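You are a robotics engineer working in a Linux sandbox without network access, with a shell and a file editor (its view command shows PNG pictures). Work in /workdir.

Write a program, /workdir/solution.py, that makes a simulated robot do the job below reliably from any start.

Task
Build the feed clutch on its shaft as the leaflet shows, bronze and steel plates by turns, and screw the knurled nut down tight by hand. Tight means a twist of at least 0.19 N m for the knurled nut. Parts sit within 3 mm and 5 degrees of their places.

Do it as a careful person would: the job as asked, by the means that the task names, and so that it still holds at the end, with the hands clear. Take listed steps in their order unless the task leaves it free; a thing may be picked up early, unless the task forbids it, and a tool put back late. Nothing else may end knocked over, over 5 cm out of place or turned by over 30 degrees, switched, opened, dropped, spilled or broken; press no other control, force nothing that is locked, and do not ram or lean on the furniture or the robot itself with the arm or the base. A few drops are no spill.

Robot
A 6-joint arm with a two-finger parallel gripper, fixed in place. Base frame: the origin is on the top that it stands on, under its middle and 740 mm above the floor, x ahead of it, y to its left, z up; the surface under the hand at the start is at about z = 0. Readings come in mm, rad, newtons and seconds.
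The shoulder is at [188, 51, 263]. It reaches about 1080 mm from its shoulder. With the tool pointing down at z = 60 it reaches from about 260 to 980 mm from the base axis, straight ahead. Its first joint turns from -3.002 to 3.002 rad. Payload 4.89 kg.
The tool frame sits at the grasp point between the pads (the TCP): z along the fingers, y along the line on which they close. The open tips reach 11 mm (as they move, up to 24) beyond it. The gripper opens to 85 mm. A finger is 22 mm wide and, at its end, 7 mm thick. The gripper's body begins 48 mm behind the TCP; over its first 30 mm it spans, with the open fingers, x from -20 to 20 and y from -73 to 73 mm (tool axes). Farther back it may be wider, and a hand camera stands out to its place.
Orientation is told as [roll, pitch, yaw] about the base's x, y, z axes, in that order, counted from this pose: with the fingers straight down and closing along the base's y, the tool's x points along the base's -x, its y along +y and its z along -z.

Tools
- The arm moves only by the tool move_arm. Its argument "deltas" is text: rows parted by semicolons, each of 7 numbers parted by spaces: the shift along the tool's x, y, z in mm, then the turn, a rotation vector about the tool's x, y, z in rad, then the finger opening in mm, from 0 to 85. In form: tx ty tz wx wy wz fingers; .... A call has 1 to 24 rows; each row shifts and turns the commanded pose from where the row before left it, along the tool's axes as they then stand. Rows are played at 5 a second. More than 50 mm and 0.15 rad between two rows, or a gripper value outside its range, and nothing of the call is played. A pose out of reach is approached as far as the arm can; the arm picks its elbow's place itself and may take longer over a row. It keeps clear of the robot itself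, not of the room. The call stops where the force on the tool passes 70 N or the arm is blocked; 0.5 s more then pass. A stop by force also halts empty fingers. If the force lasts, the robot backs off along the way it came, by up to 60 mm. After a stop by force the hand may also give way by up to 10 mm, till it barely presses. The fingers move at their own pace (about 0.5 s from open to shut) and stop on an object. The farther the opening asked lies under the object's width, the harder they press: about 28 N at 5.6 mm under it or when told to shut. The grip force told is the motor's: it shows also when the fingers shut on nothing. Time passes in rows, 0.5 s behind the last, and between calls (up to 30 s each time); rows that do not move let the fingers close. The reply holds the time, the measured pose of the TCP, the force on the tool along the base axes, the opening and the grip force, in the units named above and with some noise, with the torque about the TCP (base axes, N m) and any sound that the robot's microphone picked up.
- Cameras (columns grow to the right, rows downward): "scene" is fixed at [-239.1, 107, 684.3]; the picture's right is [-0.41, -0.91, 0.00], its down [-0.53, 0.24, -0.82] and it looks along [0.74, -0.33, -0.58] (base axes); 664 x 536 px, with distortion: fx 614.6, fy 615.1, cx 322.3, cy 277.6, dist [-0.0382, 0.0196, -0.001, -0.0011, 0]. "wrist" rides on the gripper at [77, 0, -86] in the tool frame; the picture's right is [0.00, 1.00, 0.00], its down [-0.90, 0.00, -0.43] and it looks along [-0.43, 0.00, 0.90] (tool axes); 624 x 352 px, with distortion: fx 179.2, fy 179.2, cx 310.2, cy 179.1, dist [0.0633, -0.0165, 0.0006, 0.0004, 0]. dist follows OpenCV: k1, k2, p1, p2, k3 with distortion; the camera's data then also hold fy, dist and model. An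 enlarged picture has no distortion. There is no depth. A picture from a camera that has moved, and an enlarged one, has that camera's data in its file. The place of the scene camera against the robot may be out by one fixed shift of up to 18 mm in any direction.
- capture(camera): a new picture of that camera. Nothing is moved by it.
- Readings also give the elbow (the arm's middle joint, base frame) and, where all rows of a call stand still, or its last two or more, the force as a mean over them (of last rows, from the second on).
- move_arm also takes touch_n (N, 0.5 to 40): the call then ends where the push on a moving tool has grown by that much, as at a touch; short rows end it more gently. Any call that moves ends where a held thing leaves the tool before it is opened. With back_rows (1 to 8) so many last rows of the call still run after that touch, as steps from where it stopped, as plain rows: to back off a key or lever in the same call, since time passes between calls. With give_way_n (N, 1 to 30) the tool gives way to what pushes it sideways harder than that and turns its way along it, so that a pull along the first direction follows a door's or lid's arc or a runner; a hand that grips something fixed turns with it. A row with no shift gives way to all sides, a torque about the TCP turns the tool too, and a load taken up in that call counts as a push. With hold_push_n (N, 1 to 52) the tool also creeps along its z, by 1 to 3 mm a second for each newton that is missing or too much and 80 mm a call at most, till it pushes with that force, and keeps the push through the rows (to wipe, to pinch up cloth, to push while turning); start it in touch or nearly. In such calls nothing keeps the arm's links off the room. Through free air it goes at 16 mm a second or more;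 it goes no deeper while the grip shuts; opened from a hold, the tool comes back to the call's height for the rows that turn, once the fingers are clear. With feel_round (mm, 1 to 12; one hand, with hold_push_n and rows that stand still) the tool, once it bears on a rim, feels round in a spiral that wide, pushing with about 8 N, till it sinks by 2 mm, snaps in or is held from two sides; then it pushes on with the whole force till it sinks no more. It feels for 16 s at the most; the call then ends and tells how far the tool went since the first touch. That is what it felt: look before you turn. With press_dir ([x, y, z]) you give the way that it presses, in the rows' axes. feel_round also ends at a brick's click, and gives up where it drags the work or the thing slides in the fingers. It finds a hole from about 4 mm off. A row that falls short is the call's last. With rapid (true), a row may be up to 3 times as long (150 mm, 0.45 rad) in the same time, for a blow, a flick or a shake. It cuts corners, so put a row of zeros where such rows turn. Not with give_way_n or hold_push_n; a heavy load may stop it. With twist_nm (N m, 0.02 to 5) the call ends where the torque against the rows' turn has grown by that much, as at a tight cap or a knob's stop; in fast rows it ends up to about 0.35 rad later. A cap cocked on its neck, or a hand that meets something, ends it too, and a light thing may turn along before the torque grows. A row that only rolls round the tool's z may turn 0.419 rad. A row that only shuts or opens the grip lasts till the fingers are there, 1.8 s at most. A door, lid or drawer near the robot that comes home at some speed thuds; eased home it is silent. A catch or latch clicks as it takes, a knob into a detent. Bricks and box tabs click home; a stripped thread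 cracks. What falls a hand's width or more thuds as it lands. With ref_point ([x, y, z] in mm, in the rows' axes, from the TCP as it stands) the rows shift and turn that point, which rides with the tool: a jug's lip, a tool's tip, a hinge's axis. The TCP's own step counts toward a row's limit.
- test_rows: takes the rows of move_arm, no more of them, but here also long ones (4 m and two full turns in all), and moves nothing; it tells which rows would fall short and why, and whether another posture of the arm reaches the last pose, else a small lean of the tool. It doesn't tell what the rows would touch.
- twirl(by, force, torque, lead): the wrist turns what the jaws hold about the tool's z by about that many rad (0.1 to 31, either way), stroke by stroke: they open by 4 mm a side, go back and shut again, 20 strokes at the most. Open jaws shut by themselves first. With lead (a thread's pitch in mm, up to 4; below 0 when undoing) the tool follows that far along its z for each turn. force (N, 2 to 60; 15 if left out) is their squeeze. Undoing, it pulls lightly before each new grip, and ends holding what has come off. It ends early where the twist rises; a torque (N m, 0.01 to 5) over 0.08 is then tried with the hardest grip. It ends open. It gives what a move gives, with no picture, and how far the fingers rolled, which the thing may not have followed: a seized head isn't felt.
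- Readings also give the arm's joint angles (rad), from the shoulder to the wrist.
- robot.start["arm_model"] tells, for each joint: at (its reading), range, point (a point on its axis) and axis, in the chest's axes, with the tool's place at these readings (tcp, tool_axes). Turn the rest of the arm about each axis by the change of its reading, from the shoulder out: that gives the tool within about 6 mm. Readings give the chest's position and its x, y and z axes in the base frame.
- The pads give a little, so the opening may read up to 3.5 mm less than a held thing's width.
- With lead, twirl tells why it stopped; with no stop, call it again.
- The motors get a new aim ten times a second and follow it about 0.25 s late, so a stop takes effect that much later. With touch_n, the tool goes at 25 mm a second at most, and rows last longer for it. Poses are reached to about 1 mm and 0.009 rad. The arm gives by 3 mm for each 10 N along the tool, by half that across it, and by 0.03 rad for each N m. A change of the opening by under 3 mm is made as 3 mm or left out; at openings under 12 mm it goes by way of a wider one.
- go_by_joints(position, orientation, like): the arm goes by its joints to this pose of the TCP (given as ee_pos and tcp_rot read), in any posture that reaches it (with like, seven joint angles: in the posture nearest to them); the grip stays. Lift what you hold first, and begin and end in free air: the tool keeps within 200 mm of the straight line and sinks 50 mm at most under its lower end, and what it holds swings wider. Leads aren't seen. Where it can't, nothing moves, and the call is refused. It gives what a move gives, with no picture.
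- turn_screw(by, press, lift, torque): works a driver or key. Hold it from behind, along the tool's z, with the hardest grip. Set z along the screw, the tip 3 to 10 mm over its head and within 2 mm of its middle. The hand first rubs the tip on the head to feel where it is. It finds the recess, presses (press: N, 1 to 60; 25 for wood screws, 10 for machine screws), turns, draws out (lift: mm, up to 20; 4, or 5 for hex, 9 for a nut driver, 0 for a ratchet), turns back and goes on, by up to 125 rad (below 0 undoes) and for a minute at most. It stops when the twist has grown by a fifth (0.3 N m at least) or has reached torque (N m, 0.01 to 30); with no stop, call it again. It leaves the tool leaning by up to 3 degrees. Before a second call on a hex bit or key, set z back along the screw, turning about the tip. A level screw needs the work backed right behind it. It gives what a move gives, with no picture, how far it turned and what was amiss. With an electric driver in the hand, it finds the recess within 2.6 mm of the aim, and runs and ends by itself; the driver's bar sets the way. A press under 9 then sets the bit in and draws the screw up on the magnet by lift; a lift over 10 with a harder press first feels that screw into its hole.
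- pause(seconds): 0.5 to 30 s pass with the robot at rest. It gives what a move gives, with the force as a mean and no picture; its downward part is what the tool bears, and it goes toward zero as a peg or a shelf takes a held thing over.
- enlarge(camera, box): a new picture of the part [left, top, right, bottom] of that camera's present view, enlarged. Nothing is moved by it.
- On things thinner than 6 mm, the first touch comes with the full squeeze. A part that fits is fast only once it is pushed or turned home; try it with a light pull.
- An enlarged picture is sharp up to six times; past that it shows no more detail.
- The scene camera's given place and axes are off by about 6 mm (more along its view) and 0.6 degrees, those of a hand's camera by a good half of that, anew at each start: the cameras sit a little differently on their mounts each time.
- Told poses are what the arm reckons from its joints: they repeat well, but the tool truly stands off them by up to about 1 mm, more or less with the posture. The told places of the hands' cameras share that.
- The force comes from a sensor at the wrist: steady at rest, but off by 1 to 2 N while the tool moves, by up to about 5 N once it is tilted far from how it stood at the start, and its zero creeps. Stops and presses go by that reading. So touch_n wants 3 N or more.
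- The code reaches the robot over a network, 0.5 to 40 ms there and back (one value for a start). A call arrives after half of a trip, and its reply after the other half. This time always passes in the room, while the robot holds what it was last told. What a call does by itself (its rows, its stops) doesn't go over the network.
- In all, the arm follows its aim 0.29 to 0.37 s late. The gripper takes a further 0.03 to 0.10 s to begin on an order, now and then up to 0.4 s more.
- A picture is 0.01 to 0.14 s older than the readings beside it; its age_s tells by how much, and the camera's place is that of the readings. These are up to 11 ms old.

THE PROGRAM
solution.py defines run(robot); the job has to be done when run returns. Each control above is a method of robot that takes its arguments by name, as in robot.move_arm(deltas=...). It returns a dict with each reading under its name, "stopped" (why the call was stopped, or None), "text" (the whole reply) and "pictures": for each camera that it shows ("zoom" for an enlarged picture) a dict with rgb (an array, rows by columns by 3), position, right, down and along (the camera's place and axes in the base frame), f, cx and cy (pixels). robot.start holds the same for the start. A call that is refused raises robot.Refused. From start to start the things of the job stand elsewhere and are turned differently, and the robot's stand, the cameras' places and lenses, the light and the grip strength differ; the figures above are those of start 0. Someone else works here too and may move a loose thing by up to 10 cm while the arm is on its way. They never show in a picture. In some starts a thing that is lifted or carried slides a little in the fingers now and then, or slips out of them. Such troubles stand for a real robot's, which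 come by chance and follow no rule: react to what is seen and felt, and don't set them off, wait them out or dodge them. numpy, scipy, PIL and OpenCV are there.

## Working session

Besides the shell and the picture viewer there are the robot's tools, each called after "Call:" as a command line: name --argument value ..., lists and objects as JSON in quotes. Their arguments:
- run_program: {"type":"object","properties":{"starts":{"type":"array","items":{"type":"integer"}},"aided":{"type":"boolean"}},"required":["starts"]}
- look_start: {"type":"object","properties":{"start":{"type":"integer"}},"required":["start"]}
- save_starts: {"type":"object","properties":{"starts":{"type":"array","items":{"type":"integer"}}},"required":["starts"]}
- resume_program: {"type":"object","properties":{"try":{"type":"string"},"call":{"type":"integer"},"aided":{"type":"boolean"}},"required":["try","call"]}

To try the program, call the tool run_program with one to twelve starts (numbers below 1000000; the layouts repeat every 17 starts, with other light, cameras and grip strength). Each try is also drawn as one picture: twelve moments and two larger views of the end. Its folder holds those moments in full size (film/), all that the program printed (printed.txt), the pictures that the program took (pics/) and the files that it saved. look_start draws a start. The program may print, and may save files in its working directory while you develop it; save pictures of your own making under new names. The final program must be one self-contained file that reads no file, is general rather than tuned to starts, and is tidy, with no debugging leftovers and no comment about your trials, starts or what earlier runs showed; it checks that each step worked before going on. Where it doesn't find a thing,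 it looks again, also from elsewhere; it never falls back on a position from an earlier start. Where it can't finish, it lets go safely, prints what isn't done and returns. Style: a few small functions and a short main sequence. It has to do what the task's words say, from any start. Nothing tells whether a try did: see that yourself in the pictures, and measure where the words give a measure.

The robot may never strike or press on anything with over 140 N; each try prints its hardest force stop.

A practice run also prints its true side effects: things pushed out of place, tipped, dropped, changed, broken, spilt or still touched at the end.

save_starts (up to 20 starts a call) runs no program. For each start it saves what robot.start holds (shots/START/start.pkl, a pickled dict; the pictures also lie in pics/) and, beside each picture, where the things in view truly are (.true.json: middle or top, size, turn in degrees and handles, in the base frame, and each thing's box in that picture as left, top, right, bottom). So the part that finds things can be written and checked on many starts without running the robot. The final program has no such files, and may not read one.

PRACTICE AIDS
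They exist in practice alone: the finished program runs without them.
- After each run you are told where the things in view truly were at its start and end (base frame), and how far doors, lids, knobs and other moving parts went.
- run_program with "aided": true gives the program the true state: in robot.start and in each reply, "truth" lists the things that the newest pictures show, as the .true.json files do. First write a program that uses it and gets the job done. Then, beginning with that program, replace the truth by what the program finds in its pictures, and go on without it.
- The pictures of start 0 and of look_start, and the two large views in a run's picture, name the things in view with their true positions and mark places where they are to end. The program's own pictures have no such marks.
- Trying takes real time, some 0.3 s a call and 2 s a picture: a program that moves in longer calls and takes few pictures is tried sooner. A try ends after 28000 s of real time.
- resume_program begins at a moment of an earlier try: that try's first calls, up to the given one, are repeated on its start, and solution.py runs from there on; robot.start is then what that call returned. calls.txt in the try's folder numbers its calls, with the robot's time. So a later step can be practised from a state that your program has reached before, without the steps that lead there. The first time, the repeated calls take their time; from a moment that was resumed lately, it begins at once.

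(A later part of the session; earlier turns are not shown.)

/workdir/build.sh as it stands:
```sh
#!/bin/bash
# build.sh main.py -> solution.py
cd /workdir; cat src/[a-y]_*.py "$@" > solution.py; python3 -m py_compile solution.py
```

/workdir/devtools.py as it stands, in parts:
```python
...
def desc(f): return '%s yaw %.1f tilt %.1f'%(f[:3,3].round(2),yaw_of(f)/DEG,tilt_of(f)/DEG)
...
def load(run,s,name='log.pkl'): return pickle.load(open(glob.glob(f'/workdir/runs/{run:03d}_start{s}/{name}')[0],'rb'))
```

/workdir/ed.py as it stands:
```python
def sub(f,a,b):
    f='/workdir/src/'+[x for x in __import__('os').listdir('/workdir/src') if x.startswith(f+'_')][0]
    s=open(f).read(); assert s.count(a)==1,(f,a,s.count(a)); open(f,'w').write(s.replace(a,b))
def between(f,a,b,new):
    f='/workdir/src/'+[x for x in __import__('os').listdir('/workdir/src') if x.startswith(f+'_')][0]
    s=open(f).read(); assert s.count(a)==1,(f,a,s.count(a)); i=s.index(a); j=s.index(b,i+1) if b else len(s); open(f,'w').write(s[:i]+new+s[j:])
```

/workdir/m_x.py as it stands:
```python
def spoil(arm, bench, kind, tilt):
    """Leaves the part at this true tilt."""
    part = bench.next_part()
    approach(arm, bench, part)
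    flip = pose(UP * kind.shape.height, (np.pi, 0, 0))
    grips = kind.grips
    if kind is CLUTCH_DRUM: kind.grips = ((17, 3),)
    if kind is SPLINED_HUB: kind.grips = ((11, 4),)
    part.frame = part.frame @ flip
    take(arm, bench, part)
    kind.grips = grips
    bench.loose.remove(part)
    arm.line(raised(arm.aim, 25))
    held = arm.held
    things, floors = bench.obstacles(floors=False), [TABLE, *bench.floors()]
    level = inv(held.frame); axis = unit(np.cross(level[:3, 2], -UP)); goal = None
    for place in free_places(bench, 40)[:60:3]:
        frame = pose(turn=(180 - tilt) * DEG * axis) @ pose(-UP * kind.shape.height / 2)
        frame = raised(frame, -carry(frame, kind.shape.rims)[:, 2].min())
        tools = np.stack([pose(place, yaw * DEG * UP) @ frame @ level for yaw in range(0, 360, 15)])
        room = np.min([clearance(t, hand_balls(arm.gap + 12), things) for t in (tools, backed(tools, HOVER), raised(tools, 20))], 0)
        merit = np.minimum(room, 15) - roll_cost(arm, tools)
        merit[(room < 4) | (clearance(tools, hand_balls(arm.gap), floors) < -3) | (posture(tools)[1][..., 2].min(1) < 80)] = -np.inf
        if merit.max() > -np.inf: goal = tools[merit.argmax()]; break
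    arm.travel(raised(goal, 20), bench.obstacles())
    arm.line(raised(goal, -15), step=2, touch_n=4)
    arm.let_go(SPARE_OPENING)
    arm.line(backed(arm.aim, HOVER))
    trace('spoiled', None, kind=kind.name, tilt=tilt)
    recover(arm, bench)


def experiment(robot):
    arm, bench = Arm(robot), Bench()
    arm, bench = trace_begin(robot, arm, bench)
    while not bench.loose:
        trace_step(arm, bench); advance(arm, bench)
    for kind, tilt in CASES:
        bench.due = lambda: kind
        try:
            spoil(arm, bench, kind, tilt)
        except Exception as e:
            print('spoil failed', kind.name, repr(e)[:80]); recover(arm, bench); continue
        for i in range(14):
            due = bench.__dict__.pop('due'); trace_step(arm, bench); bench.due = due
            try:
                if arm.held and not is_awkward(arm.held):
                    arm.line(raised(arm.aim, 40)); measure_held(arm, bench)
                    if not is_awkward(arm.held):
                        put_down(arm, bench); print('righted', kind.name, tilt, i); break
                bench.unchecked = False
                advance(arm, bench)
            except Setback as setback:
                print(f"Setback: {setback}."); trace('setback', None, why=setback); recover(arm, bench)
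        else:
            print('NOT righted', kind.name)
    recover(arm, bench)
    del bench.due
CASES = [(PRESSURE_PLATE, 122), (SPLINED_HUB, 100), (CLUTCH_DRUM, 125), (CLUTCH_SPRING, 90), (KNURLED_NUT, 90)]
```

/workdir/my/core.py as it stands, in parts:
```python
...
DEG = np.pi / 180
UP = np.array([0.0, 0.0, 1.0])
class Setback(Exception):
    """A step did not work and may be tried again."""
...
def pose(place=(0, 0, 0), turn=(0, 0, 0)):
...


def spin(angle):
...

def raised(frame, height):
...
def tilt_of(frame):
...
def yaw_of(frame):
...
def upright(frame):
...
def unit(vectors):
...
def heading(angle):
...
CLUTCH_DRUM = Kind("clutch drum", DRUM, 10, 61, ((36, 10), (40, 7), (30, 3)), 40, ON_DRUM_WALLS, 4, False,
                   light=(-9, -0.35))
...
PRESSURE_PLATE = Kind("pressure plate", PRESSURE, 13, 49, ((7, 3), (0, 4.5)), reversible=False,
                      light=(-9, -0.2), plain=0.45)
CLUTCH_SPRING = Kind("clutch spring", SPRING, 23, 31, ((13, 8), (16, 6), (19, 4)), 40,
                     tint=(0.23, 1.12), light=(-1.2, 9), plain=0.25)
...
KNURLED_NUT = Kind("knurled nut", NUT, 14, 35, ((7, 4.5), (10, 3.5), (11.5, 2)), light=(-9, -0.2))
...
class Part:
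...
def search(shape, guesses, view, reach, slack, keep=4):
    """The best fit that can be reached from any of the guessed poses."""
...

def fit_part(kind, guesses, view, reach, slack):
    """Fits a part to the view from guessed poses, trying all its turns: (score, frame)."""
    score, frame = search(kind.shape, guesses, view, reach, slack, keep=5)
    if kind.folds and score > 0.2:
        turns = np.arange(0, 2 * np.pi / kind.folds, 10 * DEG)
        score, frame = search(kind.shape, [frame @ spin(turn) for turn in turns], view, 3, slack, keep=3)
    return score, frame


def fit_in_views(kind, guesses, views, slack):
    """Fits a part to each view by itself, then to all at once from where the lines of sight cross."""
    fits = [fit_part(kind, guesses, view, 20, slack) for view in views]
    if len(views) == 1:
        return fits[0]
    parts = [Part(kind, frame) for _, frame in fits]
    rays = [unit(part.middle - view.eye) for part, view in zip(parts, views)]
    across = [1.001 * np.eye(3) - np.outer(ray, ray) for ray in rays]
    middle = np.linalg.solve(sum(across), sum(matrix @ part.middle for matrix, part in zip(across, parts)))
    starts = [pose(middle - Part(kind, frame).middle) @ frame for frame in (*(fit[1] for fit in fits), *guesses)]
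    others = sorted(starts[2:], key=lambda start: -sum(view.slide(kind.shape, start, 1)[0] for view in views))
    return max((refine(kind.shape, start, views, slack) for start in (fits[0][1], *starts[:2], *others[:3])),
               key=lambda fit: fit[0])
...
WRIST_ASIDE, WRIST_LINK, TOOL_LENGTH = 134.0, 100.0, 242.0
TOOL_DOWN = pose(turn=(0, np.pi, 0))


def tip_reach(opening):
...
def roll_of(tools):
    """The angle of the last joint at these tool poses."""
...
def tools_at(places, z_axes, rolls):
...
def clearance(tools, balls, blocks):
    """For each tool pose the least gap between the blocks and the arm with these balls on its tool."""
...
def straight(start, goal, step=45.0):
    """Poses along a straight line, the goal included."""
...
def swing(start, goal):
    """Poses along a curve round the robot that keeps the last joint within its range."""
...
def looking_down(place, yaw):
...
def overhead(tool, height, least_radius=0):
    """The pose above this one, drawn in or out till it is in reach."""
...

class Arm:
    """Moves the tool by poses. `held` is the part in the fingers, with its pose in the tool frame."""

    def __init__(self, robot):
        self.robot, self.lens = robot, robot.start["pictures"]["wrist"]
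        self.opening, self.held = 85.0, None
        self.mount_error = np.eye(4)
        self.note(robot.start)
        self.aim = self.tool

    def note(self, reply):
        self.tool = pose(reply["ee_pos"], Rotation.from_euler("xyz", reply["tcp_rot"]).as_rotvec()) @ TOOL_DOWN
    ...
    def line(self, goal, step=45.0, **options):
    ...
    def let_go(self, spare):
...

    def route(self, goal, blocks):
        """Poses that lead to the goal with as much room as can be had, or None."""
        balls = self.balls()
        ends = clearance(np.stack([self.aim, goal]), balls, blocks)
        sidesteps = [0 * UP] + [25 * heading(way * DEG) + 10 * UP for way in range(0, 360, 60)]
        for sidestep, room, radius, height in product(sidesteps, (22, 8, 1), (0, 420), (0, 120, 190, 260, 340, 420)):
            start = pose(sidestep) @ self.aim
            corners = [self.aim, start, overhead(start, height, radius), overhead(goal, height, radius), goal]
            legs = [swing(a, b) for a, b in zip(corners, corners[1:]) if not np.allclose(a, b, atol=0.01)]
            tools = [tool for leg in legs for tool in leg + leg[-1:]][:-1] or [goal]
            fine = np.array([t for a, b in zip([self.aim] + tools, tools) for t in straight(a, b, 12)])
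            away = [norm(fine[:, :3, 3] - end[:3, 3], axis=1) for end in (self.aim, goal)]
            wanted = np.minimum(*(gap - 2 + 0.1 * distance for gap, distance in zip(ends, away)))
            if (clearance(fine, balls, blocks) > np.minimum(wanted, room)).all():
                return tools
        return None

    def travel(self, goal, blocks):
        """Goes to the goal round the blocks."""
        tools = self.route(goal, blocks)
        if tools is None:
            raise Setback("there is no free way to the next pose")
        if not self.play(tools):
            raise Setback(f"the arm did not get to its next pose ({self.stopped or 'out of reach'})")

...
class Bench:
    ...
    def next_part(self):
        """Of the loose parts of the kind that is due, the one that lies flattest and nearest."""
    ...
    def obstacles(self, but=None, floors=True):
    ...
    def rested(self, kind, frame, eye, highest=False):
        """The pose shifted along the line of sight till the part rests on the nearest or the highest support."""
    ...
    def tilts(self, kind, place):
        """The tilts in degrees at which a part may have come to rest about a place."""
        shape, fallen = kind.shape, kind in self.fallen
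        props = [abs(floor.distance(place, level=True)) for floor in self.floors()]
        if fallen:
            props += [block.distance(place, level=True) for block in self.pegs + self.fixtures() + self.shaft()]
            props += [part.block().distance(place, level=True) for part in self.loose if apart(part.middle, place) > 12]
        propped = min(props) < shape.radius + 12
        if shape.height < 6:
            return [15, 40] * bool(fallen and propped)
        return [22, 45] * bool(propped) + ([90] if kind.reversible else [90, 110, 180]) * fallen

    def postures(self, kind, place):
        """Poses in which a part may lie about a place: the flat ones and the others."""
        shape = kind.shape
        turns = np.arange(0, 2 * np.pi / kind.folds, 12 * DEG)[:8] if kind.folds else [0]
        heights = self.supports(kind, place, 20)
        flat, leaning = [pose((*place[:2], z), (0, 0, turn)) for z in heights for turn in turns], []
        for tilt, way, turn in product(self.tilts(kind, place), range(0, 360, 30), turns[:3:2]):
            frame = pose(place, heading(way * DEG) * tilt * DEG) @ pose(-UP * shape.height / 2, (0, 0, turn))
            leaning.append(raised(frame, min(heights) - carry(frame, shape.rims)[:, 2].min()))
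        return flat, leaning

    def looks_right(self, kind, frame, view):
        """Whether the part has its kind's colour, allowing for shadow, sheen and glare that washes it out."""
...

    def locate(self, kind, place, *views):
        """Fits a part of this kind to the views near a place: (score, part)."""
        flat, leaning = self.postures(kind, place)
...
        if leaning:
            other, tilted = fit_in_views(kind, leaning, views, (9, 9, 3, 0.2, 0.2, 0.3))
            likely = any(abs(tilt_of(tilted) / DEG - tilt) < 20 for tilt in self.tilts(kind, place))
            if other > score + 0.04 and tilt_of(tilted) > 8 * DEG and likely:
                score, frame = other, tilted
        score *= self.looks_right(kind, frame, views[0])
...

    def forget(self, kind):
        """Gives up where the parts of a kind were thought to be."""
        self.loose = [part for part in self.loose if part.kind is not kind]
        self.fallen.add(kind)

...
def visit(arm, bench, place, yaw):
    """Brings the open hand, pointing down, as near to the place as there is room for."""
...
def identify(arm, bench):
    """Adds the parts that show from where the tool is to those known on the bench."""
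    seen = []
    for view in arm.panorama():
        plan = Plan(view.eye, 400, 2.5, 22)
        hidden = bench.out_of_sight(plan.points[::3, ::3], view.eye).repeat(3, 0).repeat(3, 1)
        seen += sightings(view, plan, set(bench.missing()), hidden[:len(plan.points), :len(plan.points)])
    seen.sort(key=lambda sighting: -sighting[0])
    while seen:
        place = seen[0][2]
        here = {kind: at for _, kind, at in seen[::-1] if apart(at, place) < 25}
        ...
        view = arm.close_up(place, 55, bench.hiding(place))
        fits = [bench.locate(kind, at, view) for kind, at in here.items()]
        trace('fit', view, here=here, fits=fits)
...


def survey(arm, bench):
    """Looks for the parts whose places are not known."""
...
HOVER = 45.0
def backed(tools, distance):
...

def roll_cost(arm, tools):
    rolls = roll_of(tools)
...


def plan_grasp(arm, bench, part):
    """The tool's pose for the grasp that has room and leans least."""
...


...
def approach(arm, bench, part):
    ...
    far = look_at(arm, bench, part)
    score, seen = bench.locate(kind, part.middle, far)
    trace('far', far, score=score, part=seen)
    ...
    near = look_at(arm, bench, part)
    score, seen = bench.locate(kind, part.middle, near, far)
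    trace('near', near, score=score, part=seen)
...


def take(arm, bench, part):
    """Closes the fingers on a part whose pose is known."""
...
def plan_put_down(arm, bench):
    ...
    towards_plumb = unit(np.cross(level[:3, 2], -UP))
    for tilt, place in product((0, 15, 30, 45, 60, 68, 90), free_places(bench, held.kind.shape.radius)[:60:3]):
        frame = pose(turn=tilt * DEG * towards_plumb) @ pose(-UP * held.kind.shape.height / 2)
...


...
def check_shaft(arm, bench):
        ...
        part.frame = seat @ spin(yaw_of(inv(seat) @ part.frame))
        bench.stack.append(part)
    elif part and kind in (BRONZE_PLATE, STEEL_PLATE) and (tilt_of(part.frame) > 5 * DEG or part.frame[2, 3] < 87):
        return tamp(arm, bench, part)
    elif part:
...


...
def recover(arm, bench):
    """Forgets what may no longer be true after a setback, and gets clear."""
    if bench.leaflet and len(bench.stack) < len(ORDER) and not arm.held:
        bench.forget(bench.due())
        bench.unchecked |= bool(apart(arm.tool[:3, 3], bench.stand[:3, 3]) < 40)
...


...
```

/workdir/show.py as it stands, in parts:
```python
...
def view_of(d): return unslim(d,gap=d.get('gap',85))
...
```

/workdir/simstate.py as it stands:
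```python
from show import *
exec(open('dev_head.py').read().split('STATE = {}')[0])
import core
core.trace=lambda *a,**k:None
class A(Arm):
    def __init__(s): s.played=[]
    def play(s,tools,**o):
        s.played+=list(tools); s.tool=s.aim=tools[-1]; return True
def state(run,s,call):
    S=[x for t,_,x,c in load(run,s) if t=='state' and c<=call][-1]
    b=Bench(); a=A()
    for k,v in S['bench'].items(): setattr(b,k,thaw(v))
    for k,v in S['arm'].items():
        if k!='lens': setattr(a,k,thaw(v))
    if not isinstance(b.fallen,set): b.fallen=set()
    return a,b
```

View /workdir/my/a.png

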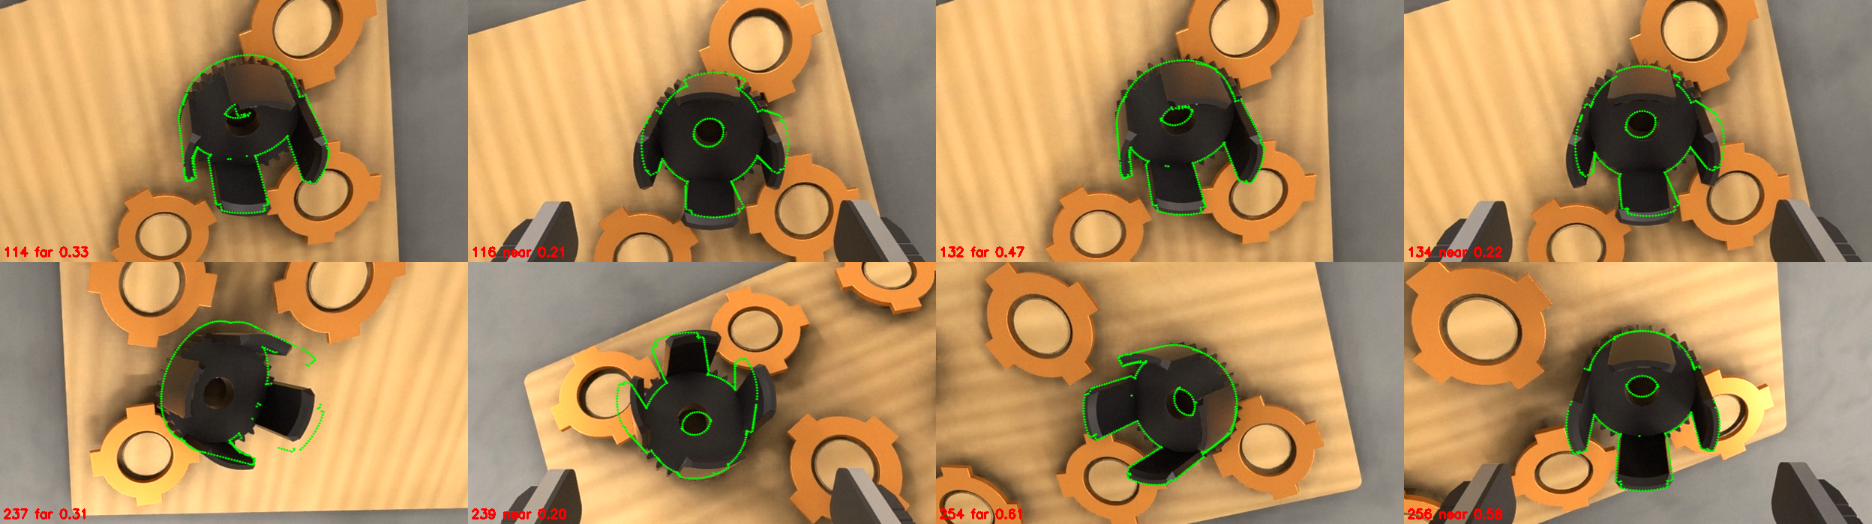

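```bash
cd /workdir && python3 - <<'E'
from ed import *
between('c','def fit_part(','def fit_in_views','''def fit_part(kind, guesses, view, reach, slack):
    """Fits a part to the view from guessed poses, turning it, and rocking it while that helps: (score, frame)."""
    shape = kind.shape
    score, frame = search(shape, guesses, view, reach, slack, keep=5)
    if kind.folds and score > 0.15:
        turns = np.arange(0, 2 * np.pi / kind.folds, 10 * DEG)
        score, frame = search(shape, [frame @ spin(turn) for turn in turns], view, 3, slack, keep=3)
    rocks = [pose(turn=tilt * DEG * heading(way * DEG)) for tilt in (6, 13) for way in range(0, 360, 45)]
    while slack[3] > 0.1 and 0.15 < score < 0.5:
        other, rocked = search(shape, [frame @ rock for rock in rocks], view, 8, slack)
        if other < score + 0.01:
            break
        score, frame = other, rocked
    return score, frame


''')
sub('f','''        for tilt, way, turn in product(self.tilts(kind, place), range(0, 360, 30), turns[:3:2]):''','''        for tilt, way, turn in product(self.tilts(kind, place), range(0, 360, 30), turns[::2]):''')
sub('f','return [22, 45] * bool(propped)','return [18, 30, 45] * bool(propped)')
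between('d','    def route(','    def travel(','''    def route(self, goal, blocks):
        """Poses that lead to the goal with as much room as can be had, or None."""
        balls = self.balls()
        ends = clearance(np.stack([self.aim, goal]), balls, blocks)
        for room, corners in ways(self.aim, goal):
            legs = [swing(a, b) for a, b in zip(corners, corners[1:]) if not np.allclose(a, b, atol=0.01)]
            tools = [tool for leg in legs for tool in leg + leg[-1:]][:-1] or [goal]
            fine = np.array([t for a, b in zip([self.aim] + tools, tools) for t in straight(a, b, 12)])
            away = [norm(fine[:, :3, 3] - end[:3, 3], axis=1) for end in (self.aim, goal)]
            wanted = np.minimum(*(gap - 2 + 0.1 * distance for gap, distance in zip(ends, away)))
            if (clearance(fine, balls, blocks) > np.minimum(wanted, room)).all():
                return tools
        return None

    def effort(self, tools):
        """How unwelcome poses are: for rolling the wrist, and for being like one at which a step failed."""
        rolls = roll_of(tools)
        effort = np.abs(rolls - roll_of(self.aim[None])) + np.abs(rolls) + 9 * (np.abs(rolls) > 2.6)
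        for failed in self.failures:
            near = norm((tools - failed)[:, :3, 3], axis=1) < 70
            effort += 12 * near * (norm((tools - failed)[:, :3, :3], axis=(1, 2)) < 0.6)
        return effort

''')
sub('d','''        tools = self.route(goal, blocks)
''','''        self.goal, tools = goal, self.route(goal, blocks)
''')
sub('d','''        self.aim = self.tool

    def note(''','''        self.aim = self.goal = self.tool
        self.failures = []

    def note(''')
sub('d','''class Arm:''','''def stepped_out(tool):
    """The pose itself, or a chance one nearby that is higher up and perhaps more upright."""
    size = CHANCE.choice((0, 0, 0, 25, 60, 130))
    place = tool[:3, 3] + size * (heading(CHANCE.uniform(0, 2 * np.pi)) + CHANCE.uniform(0.2, 1.2) * UP)
    z_axis = unit(tool[:3, 2] - CHANCE.choice((0, size / 25)) * UP)
    return tools_at(place[None], z_axis[None], roll_of(tool[None]))[0]


def ways(start, goal):
    """Ways between two poses as (room to be kept, corners): first straight up, across and down, then with detours."""
    plain = list(product((0, 420), (0, 120, 190, 260, 340, 420)))
    for room, (radius, height) in product((22, 8, 1), plain):
        yield room, [start, overhead(start, height, radius), overhead(goal, height, radius), goal]
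    for room in np.repeat((8, 1), 300):
        first, last, (radius, height) = stepped_out(start), stepped_out(goal), CHANCE.choice(plain)
        yield room, [start, first, overhead(first, height, radius), overhead(last, height, radius), last, goal]


class Arm:''')
sub('d','''TOOL_DOWN = pose(turn=(0, np.pi, 0))
''','''TOOL_DOWN = pose(turn=(0, np.pi, 0))
CHANCE = np.random.default_rng(0)
''')
between('h','def roll_cost','def plan_grasp','')
sub('h','product((0, 15, 30, 45, 60, 68, 90), free_places','product((0, 15, 30, 45, 60, 68, 90, 135, 180), free_places')
import glob
for f in glob.glob('src/*.py')+['m_x.py']:
    s=open(f).read(); t=s.replace('roll_cost(arm, ','arm.effort(')
    if t!=s: open(f,'w').write(t)
sub('j','''    """Forgets what may no longer be true after a setback, and gets clear."""
''','''    """Forgets what may no longer be true after a setback, and gets clear."""
    arm.failures.append(arm.goal)
''')
sub('i','''        bench.stack.append(part)
''','''        bench.stack.append(part)
        arm.failures.clear()
''')
s=open('simstate.py').read().replace("def __init__(s): s.played=[]","def __init__(s): s.played=[]; s.failures=[]"); open('simstate.py','w').write(s)
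E
cat > t34.py <<'E'
from simstate import *
for c in (87,100):
    a,b=state(31,7,c)
    goal=looking_down(a.tool[:3,3]*(1,1,0)+300*UP,yaw_of(a.tool@TOOL_DOWN))
    t=time.time()
    try: visit(a,b,a.tool[:3,3]*(1,1,0)+300*UP,yaw_of(a.tool@TOOL_DOWN)); print(len(a.played),time.time()-t)
    except Setback as e: print(e,time.time()-t)
L=[(t,d,x,c) for t,d,x,c in load(31,16) if t in('far','near') and 110<c<257]
for i in range(0,len(L),2):
    a,b=state(31,16,L[i][3]); b.fallen={CLUTCH_DRUM}; p=[p for p in b.loose if p.kind is CLUTCH_DRUM][0]
    far,near=view_of(L[i][1]),view_of(L[i+1][1])
    t=time.time(); s,q=b.locate(p.kind,p.middle,far); print('%.2f'%s,desc(q.frame),'%.1fs'%(time.time()-t))
    t=time.time(); s,q=b.locate(p.kind,q.middle,near,far); print('   %.2f'%s,desc(q.frame),'%.1fs'%(time.time()-t))
E
python3 t34.py
```

```text
22 0.4195075035095215
23 3.129265069961548
0.55 [ 767.66 -236.76   20.48] yaw 23.4 tilt 13.4 2.1s
   0.21 [ 770.79 -238.07   14.  ] yaw 22.8 tilt 0.0 7.8s
0.54 [ 768.18 -236.42   20.42] yaw 23.3 tilt 13.3 2.1s
   0.51 [ 767.56 -236.02   20.51] yaw 23.5 tilt 13.5 8.2s
0.52 [ 767.41 -235.58   20.67] yaw 23.8 tilt 13.8 2.3s
   0.49 [ 767.11 -236.89   20.57] yaw 23.8 tilt 13.6 8.0s
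0.60 [ 767.66 -236.32   20.62] yaw 23.4 tilt 13.7 2.2s
   0.57 [ 767.69 -236.62   20.62] yaw 23.8 tilt 13.7 7.7s
```

```bash
cd /workdir && python3 - <<'E'
from ed import *
between('f','    def locate(','    def forget','''    def locate(self, part, *views):
        """Fits a part to one or two views, near where it is thought to lie: (score, part)."""
        kind, place = part.kind, part.middle
        flat, leaning = self.postures(kind, place)
        score, frame = fit_in_views(kind, flat, views, (9, 9, 9, 1e-4, 1e-4, 0.3))
        if leaning:
            other, tilted = fit_in_views(kind, [*leaning, part.frame], views, (9, 9, 3, 0.2, 0.2, 0.3))
            likely = any(abs(tilt_of(tilted) / DEG - tilt) < 20 for tilt in self.tilts(kind, place))
            if other > score + 0.04 and tilt_of(tilted) > 8 * DEG and likely:
                score, frame = other, tilted
        score *= self.looks_right(kind, frame, views[0])
        return score, Part(kind, self.rested(kind, frame, views[0].eye, highest=len(views) == 1))

''')
sub('g','fits = [bench.locate(kind, at, view) for kind, at in here.items()]','fits = [bench.locate(Part(kind, pose(at - UP * kind.shape.height / 2)), view) for kind, at in here.items()]')
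sub('h','bench.locate(kind, part.middle, far)','bench.locate(part, far)')
sub('h','bench.locate(kind, part.middle, near, far)','bench.locate(part, near, far)')
s=open('m_x.py').read()
s=s.replace("""    part.frame = part.frame @ flip
    take(arm, bench, part)
    kind.grips = grips
""","""    if kind.reversible: kind.grips = ((7, 2),) if kind is KNURLED_NUT else ((9, 4),)
    part.frame = part.frame @ flip
    take(arm, bench, part)
    kind.grips = grips
""").replace("(CLUTCH_DRUM, 125), (CLUTCH_SPRING, 90), (KNURLED_NUT, 90)","(CLUTCH_DRUM, 92), (CLUTCH_SPRING, 90), (KNURLED_NUT, 90)").replace("(PRESSURE_PLATE, 122)","(PRESSURE_PLATE, 116)")
s=s.replace("    arm.travel(raised(goal, 20), bench.obstacles())","    if goal is None: arm.line(raised(arm.aim, -25)); arm.let_go(12); arm.line(backed(arm.aim, HOVER)); raise Setback('no goal')\n    arm.travel(raised(goal, 20), bench.obstacles())")
s=s.replace("        bench.due = lambda: kind\n","        bench.due = lambda: kind\n        arm.failures.clear()\n        if bench.next_part() is None: survey(arm, bench)\n")
open('m_x.py','w').write(s)
E
sed -i 's/b.locate(p.kind,p.middle,far)/b.locate(p,far)/; s/b.locate(p.kind,q.middle,near,far)/b.locate(q,near,far)/' t34.py; python3 t34.py | tail -8; cat > t35.py <<'E'
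from simstate import *
a,b=state(30,16,66); a.held=None
for kind,g in ((CLUTCH_SPRING,(9,4)),(CLUTCH_SPRING,(5,3)),(KNURLED_NUT,(7,2)),(KNURLED_NUT,(1,3))):
    p=[p for p in b.loose if p.kind is kind][0]; q=Part(kind,p.frame@pose(UP*kind.shape.height,(np.pi,0,0))); old=kind.grips; kind.grips=(g,); b.loose.remove(p)
    t=plan_grasp(a,b,q); print(kind.name,np.arccos(-(inv(t)@q.frame)[2,2])/DEG); kind.grips=old; b.loose.append(p)
E
python3 t35.py
```

```text
0.55 [ 767.66 -236.76   20.48] yaw 23.4 tilt 13.4 2.8s
   0.51 [ 767.91 -236.06   20.5 ] yaw 23.5 tilt 13.5 9.3s
0.54 [ 768.18 -236.43   20.42] yaw 23.3 tilt 13.3 2.7s
   0.51 [ 767.55 -236.01   20.52] yaw 23.5 tilt 13.5 9.2s
0.52 [ 767.41 -235.58   20.67] yaw 23.8 tilt 13.8 2.6s
   0.49 [ 767.11 -236.89   20.57] yaw 23.8 tilt 13.6 9.4s
0.60 [ 767.66 -236.32   20.62] yaw 23.4 tilt 13.7 2.8s
   0.57 [ 767.68 -236.62   20.62] yaw 23.8 tilt 13.7 10.1sTraceback (most recent call last):
  File "/workdir/t35.py", line 4, in <module>
    p=[p for p in b.loose if p.kind is kind][0]; q=Part(kind,p.frame@pose(UP*kind.shape.height,(np.pi,0,0))); old=kind.grips; kind.grips=(g,); b.loose.remove(p)
      ~~~~~~~~~~~~~~~~~~~~~~~~~~~~~~~~~~~~~~^^^
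IndexError: list index out of range
```

```bash
cd /workdir && sed -i 's/kind.grips = ((7, 2),) if kind is KNURLED_NUT else ((9, 4),)/kind.grips = ((1, 4),) if kind is KNURLED_NUT else ((7, 4),)/' m_x.py && ./build.sh dev_head.py m_x.py
```

```text
(no output)
```

Call:
run_program --starts '[16,11]'

```text
start 16: the program ran to its end; ended at 1084 s after 677 calls; force stops 0; side effects: none; picture: runs/032_start16/film.png
truly, at the start (base frame, mm): thrust ring middle [902.0, -395.0, 26.0], turned 174.0 degrees; clutch drum middle [602.0, -407.0, 24.0], turned 9.0 degrees; splined hub middle [837.0, -537.0, 21.0], turned -123.0 degrees; lugged bronze plate middle [919.0, -215.0, 26.0], turned 158.0 degrees; splined steel plate middle [439.0, -233.0, 26.0], turned -161.0 degrees; lugged bronze plate middle [828.0, -207.0, 26.0], turned 166.0 degrees; splined steel plate middle [348.0, -237.0, 26.0], turned -127.0 degrees; lugged bronze plate middle [736.0, -198.0, 26.0], turned 174.0 degrees; splined steel plate middle [256.0, -240.0, 26.0], turned -93.0 degrees; lugged bronze plate middle [911.0, -305.0, 26.0], turned -178.0 degrees; splined steel plate middle [443.0, -323.0, 26.0], turned -59.0 degrees; lugged bronze plate middle [819.0, -296.0, 26.0], turned -170.0 degrees; pressure plate middle [282.0, -353.0, 21.0], turned -22.0 degrees; clutch spring middle [265.0, -515.0, 12.0], turned 97.0 degrees; spring collar middle [446.0, -413.0, 27.0], turned -178.0 degrees; knurled nut middle [362.0, -437.0, 21.0], turned -36.0 degrees
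truly, at the end (base frame, mm): thrust ring middle [902.0, -395.0, 26.0], turned 174.0 degrees; clutch drum middle [820.0, -458.0, 31.0], turned 151.0 degrees; splined hub middle [789.0, -496.0, 19.0], turned 126.0 degrees; lugged bronze plate middle [919.0, -215.0, 26.0], turned 158.0 degrees; splined steel plate middle [439.0, -233.0, 26.0], turned -161.0 degrees; lugged bronze plate middle [828.0, -207.0, 26.0], turned 166.0 degrees; splined steel plate middle [348.0, -237.0, 26.0], turned -127.0 degrees; lugged bronze plate middle [736.0, -198.0, 26.0], turned 174.0 degrees; splined steel plate middle [256.0, -240.0, 26.0], turned -93.0 degrees; lugged bronze plate middle [911.0, -305.0, 26.0], turned -178.0 degrees; splined steel plate middle [443.0, -323.0, 26.0], turned -59.0 degrees; lugged bronze plate middle [819.0, -296.0, 26.0], turned -170.0 degrees; pressure plate middle [266.0, -416.0, 21.0], turned 90.0 degrees; clutch spring middle [290.0, -478.0, 12.0], turned -96.0 degrees; spring collar middle [446.0, -413.0, 27.0], turned -178.0 degrees; knurled nut middle [354.0, -382.0, 21.0], turned 19.0 degrees
righted pressure plate 116 4
spoil failed splined hub Setback('the splined hub slipped out of the fingers')
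Setback: the clutch drum has moved.
Setback: the clutch drum is nowhere to be seen.
Setback: the clutch drum has moved.
Setback: the clutch drum has moved.
Setback: the clutch drum is nowhere to be seen.
Setback: the fingers did not close on the clutch drum.
Setback: the fingers did not close on the clutch drum.
Setback: the fingers did not close on the clutch drum.
NOT righted clutch drum
spoil failed clutch spring Setback('the clutch spring slipped out of the fingers')
righted knurled nut 90 4

start 11: the program ran to its end; ended at 571 s after 373 calls; force stops 0; side effects: none; picture: runs/032_start11/film.png
truly, at the start (base frame, mm): thrust ring middle [896.0, -266.0, 26.0], turned -161.0 degrees; clutch drum middle [681.0, -315.0, 38.0], turned 167.0 degrees; splined hub middle [963.0, -320.0, 21.0], turned -120.0 degrees; lugged bronze plate middle [836.0, -96.0, 26.0], turned -177.0 degrees; splined steel plate middle [377.0, -220.0, 26.0], turned -163.0 degrees; lugged bronze plate middle [749.0, -127.0, 26.0], turned -169.0 degrees; splined steel plate middle [285.0, -220.0, 26.0], turned -129.0 degrees; lugged bronze plate middle [663.0, -157.0, 26.0], turned -161.0 degrees; splined steel plate middle [193.0, -220.0, 26.0], turned -95.0 degrees; lugged bronze plate middle [866.0, -181.0, 26.0], turned -153.0 degrees; splined steel plate middle [377.0, -310.0, 26.0], turned -61.0 degrees; lugged bronze plate middle [779.0, -212.0, 26.0], turned -145.0 degrees; pressure plate middle [285.0, -310.0, 21.0], turned 180.0 degrees; clutch spring middle [259.0, -146.0, 12.0], turned -60.0 degrees; spring collar middle [377.0, -400.0, 27.0], turned 180.0 degrees; knurled nut middle [267.0, -459.0, 7.0], turned 167.0 degrees
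truly, at the end (base frame, mm): thrust ring middle [896.0, -266.0, 26.0], turned -161.0 degrees; clutch drum middle [698.0, -298.0, 38.0], turned 105.0 degrees; splined hub middle [285.0, -365.0, 35.0], turned 87.0 degrees; lugged bronze plate middle [836.0, -96.0, 26.0], turned -177.0 degrees; splined steel plate middle [377.0, -220.0, 26.0], turned -163.0 degrees; lugged bronze plate middle [749.0, -127.0, 26.0], turned -169.0 degrees; splined steel plate middle [285.0, -220.0, 26.0], turned -129.0 degrees; lugged bronze plate middle [663.0, -157.0, 26.0], turned -161.0 degrees; splined steel plate middle [193.0, -220.0, 26.0], turned -95.0 degrees; lugged bronze plate middle [866.0, -181.0, 26.0], turned -153.0 degrees; splined steel plate middle [377.0, -310.0, 26.0], turned -61.0 degrees; lugged bronze plate middle [779.0, -212.0, 26.0], turned -145.0 degrees; pressure plate middle [193.0, -308.0, 21.0], turned -175.0 degrees; clutch spring middle [179.0, -392.0, 26.0], turned -155.0 degrees; spring collar middle [377.0, -400.0, 27.0], turned 180.0 degrees; knurled nut middle [267.0, -459.0, 7.0], turned 167.0 degrees
spoil failed pressure plate Setback('the pressure plate has moved')
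Setback: the splined hub is no longer where it was seen.
Setback: the splined hub is no longer where it was seen.
Setback: there is no room to take hold of the splined hub.
Setback: there is no room to take hold of the splined hub.
Setback: the splined hub is nowhere to be seen.
righted splined hub 100 13
Setback: the clutch drum is not to be made out in the fingers.
righted clutch drum 92 4
Setback: the arm did not get to its next pose (stopped in row 22: the arm was blocked (hand on something outside); the commanded pose is now the measured one).
righted clutch spring 90 4
spoil failed knurled nut Setback('no goal')
```

```bash
cd /workdir && ls && cat build.sh && wc -l src/*.py && cat src/j_main.py
```

```text
__pycache__
build.sh
dev.py
dev_head.py
devtools.py
dims.py
ed.py
lib.py
m_probe.py
m_survey.py
m_try.py
m_x.py
mont.py
my
pics
pv.py
resume.py
runs
salvage.py
shots
show.py
simstate.py
solution.py
src
start0
summ.py
t1.py
t10.py
t11.py
t12.py
t13.py
t14.py
t15.py
t16.py
t17.py
t18.py
t19.py
t2.py
t20.py
t21.py
t22.py
t23.py
t24.py
t25.py
t26.py
t27.py
t28.py
t29.py
t3.py
t30.py
t31.py
t32.py
t33.py
t34.py
t35.py
t4.py
t5.py
t6.py
t7.py
t8.py
t9.py
tr.sh
#!/bin/bash
# build.sh main.py -> solution.py
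cd /workdir; cat src/[a-y]_*.py "$@" > solution.py; python3 -m py_compile solution.py
   92 src/a_geometry.py
  185 src/b_shapes.py
  185 src/c_vision.py
  302 src/d_arm.py
  103 src/e_plan.py
  151 src/f_bench.py
  149 src/g_survey.py
  147 src/h_handling.py
  274 src/i_mounting.py
   60 src/j_main.py
 1648 total


# -------------------------------------------------------------------- the job

PATIENCE = 36


def advance(arm, bench):
    """Takes the step of the job that is due."""
    if not bench.leaflet:
        study_stand(arm, bench)
    elif len(bench.stack) == len(ORDER):
        tighten(arm, bench)
    elif arm.held and is_awkward(arm.held):
        put_down(arm, bench)
    elif arm.held:
        mount(arm, bench)
    elif bench.unchecked:
        check_shaft(arm, bench)
    elif bench.next_part() is None:
        survey(arm, bench)
    else:
        pick_up(arm, bench, bench.next_part())


def withdraw(arm, bench):
    """Puts down what is in the fingers and takes the open hand up and clear."""
    if arm.held:
        put_down(arm, bench)
    visit(arm, bench, arm.tool[:3, 3] * (1, 1, 0) + 300 * UP, yaw_of(arm.tool @ TOOL_DOWN))


def recover(arm, bench):
    """Forgets what may no longer be true after a setback, and gets clear."""
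    arm.failures.append(arm.goal)
    if bench.leaflet and len(bench.stack) < len(ORDER) and not arm.held:
        bench.forget(bench.due())
        bench.unchecked |= bool(apart(arm.tool[:3, 3], bench.stand[:3, 3]) < 40)
    try:
        withdraw(arm, bench)
    except Setback as setback:
        print(f"Setback while getting clear: {setback}.")


def run(robot):
    arm, bench, steps = Arm(robot), Bench(), Counter()
    arm, bench = trace_begin(robot, arm, bench)
    while not bench.tight and steps[len(bench.stack)] < PATIENCE:
        steps[len(bench.stack)] += 1
        trace_step(arm, bench)
        try:
            advance(arm, bench)
        except Setback as setback:
            print(f"Setback: {setback}.")
            trace('setback', None, why=setback)
            steps[len(bench.stack)] += 4
            recover(arm, bench)
    recover(arm, bench)
    undone = [f"fit the {kind.name}" for kind in ORDER[len(bench.stack):]] + ["tighten the knurled nut"]
    print("The clutch is built and its nut is tight." if bench.tight else f"Not done: {', '.join(undone)}.")
```

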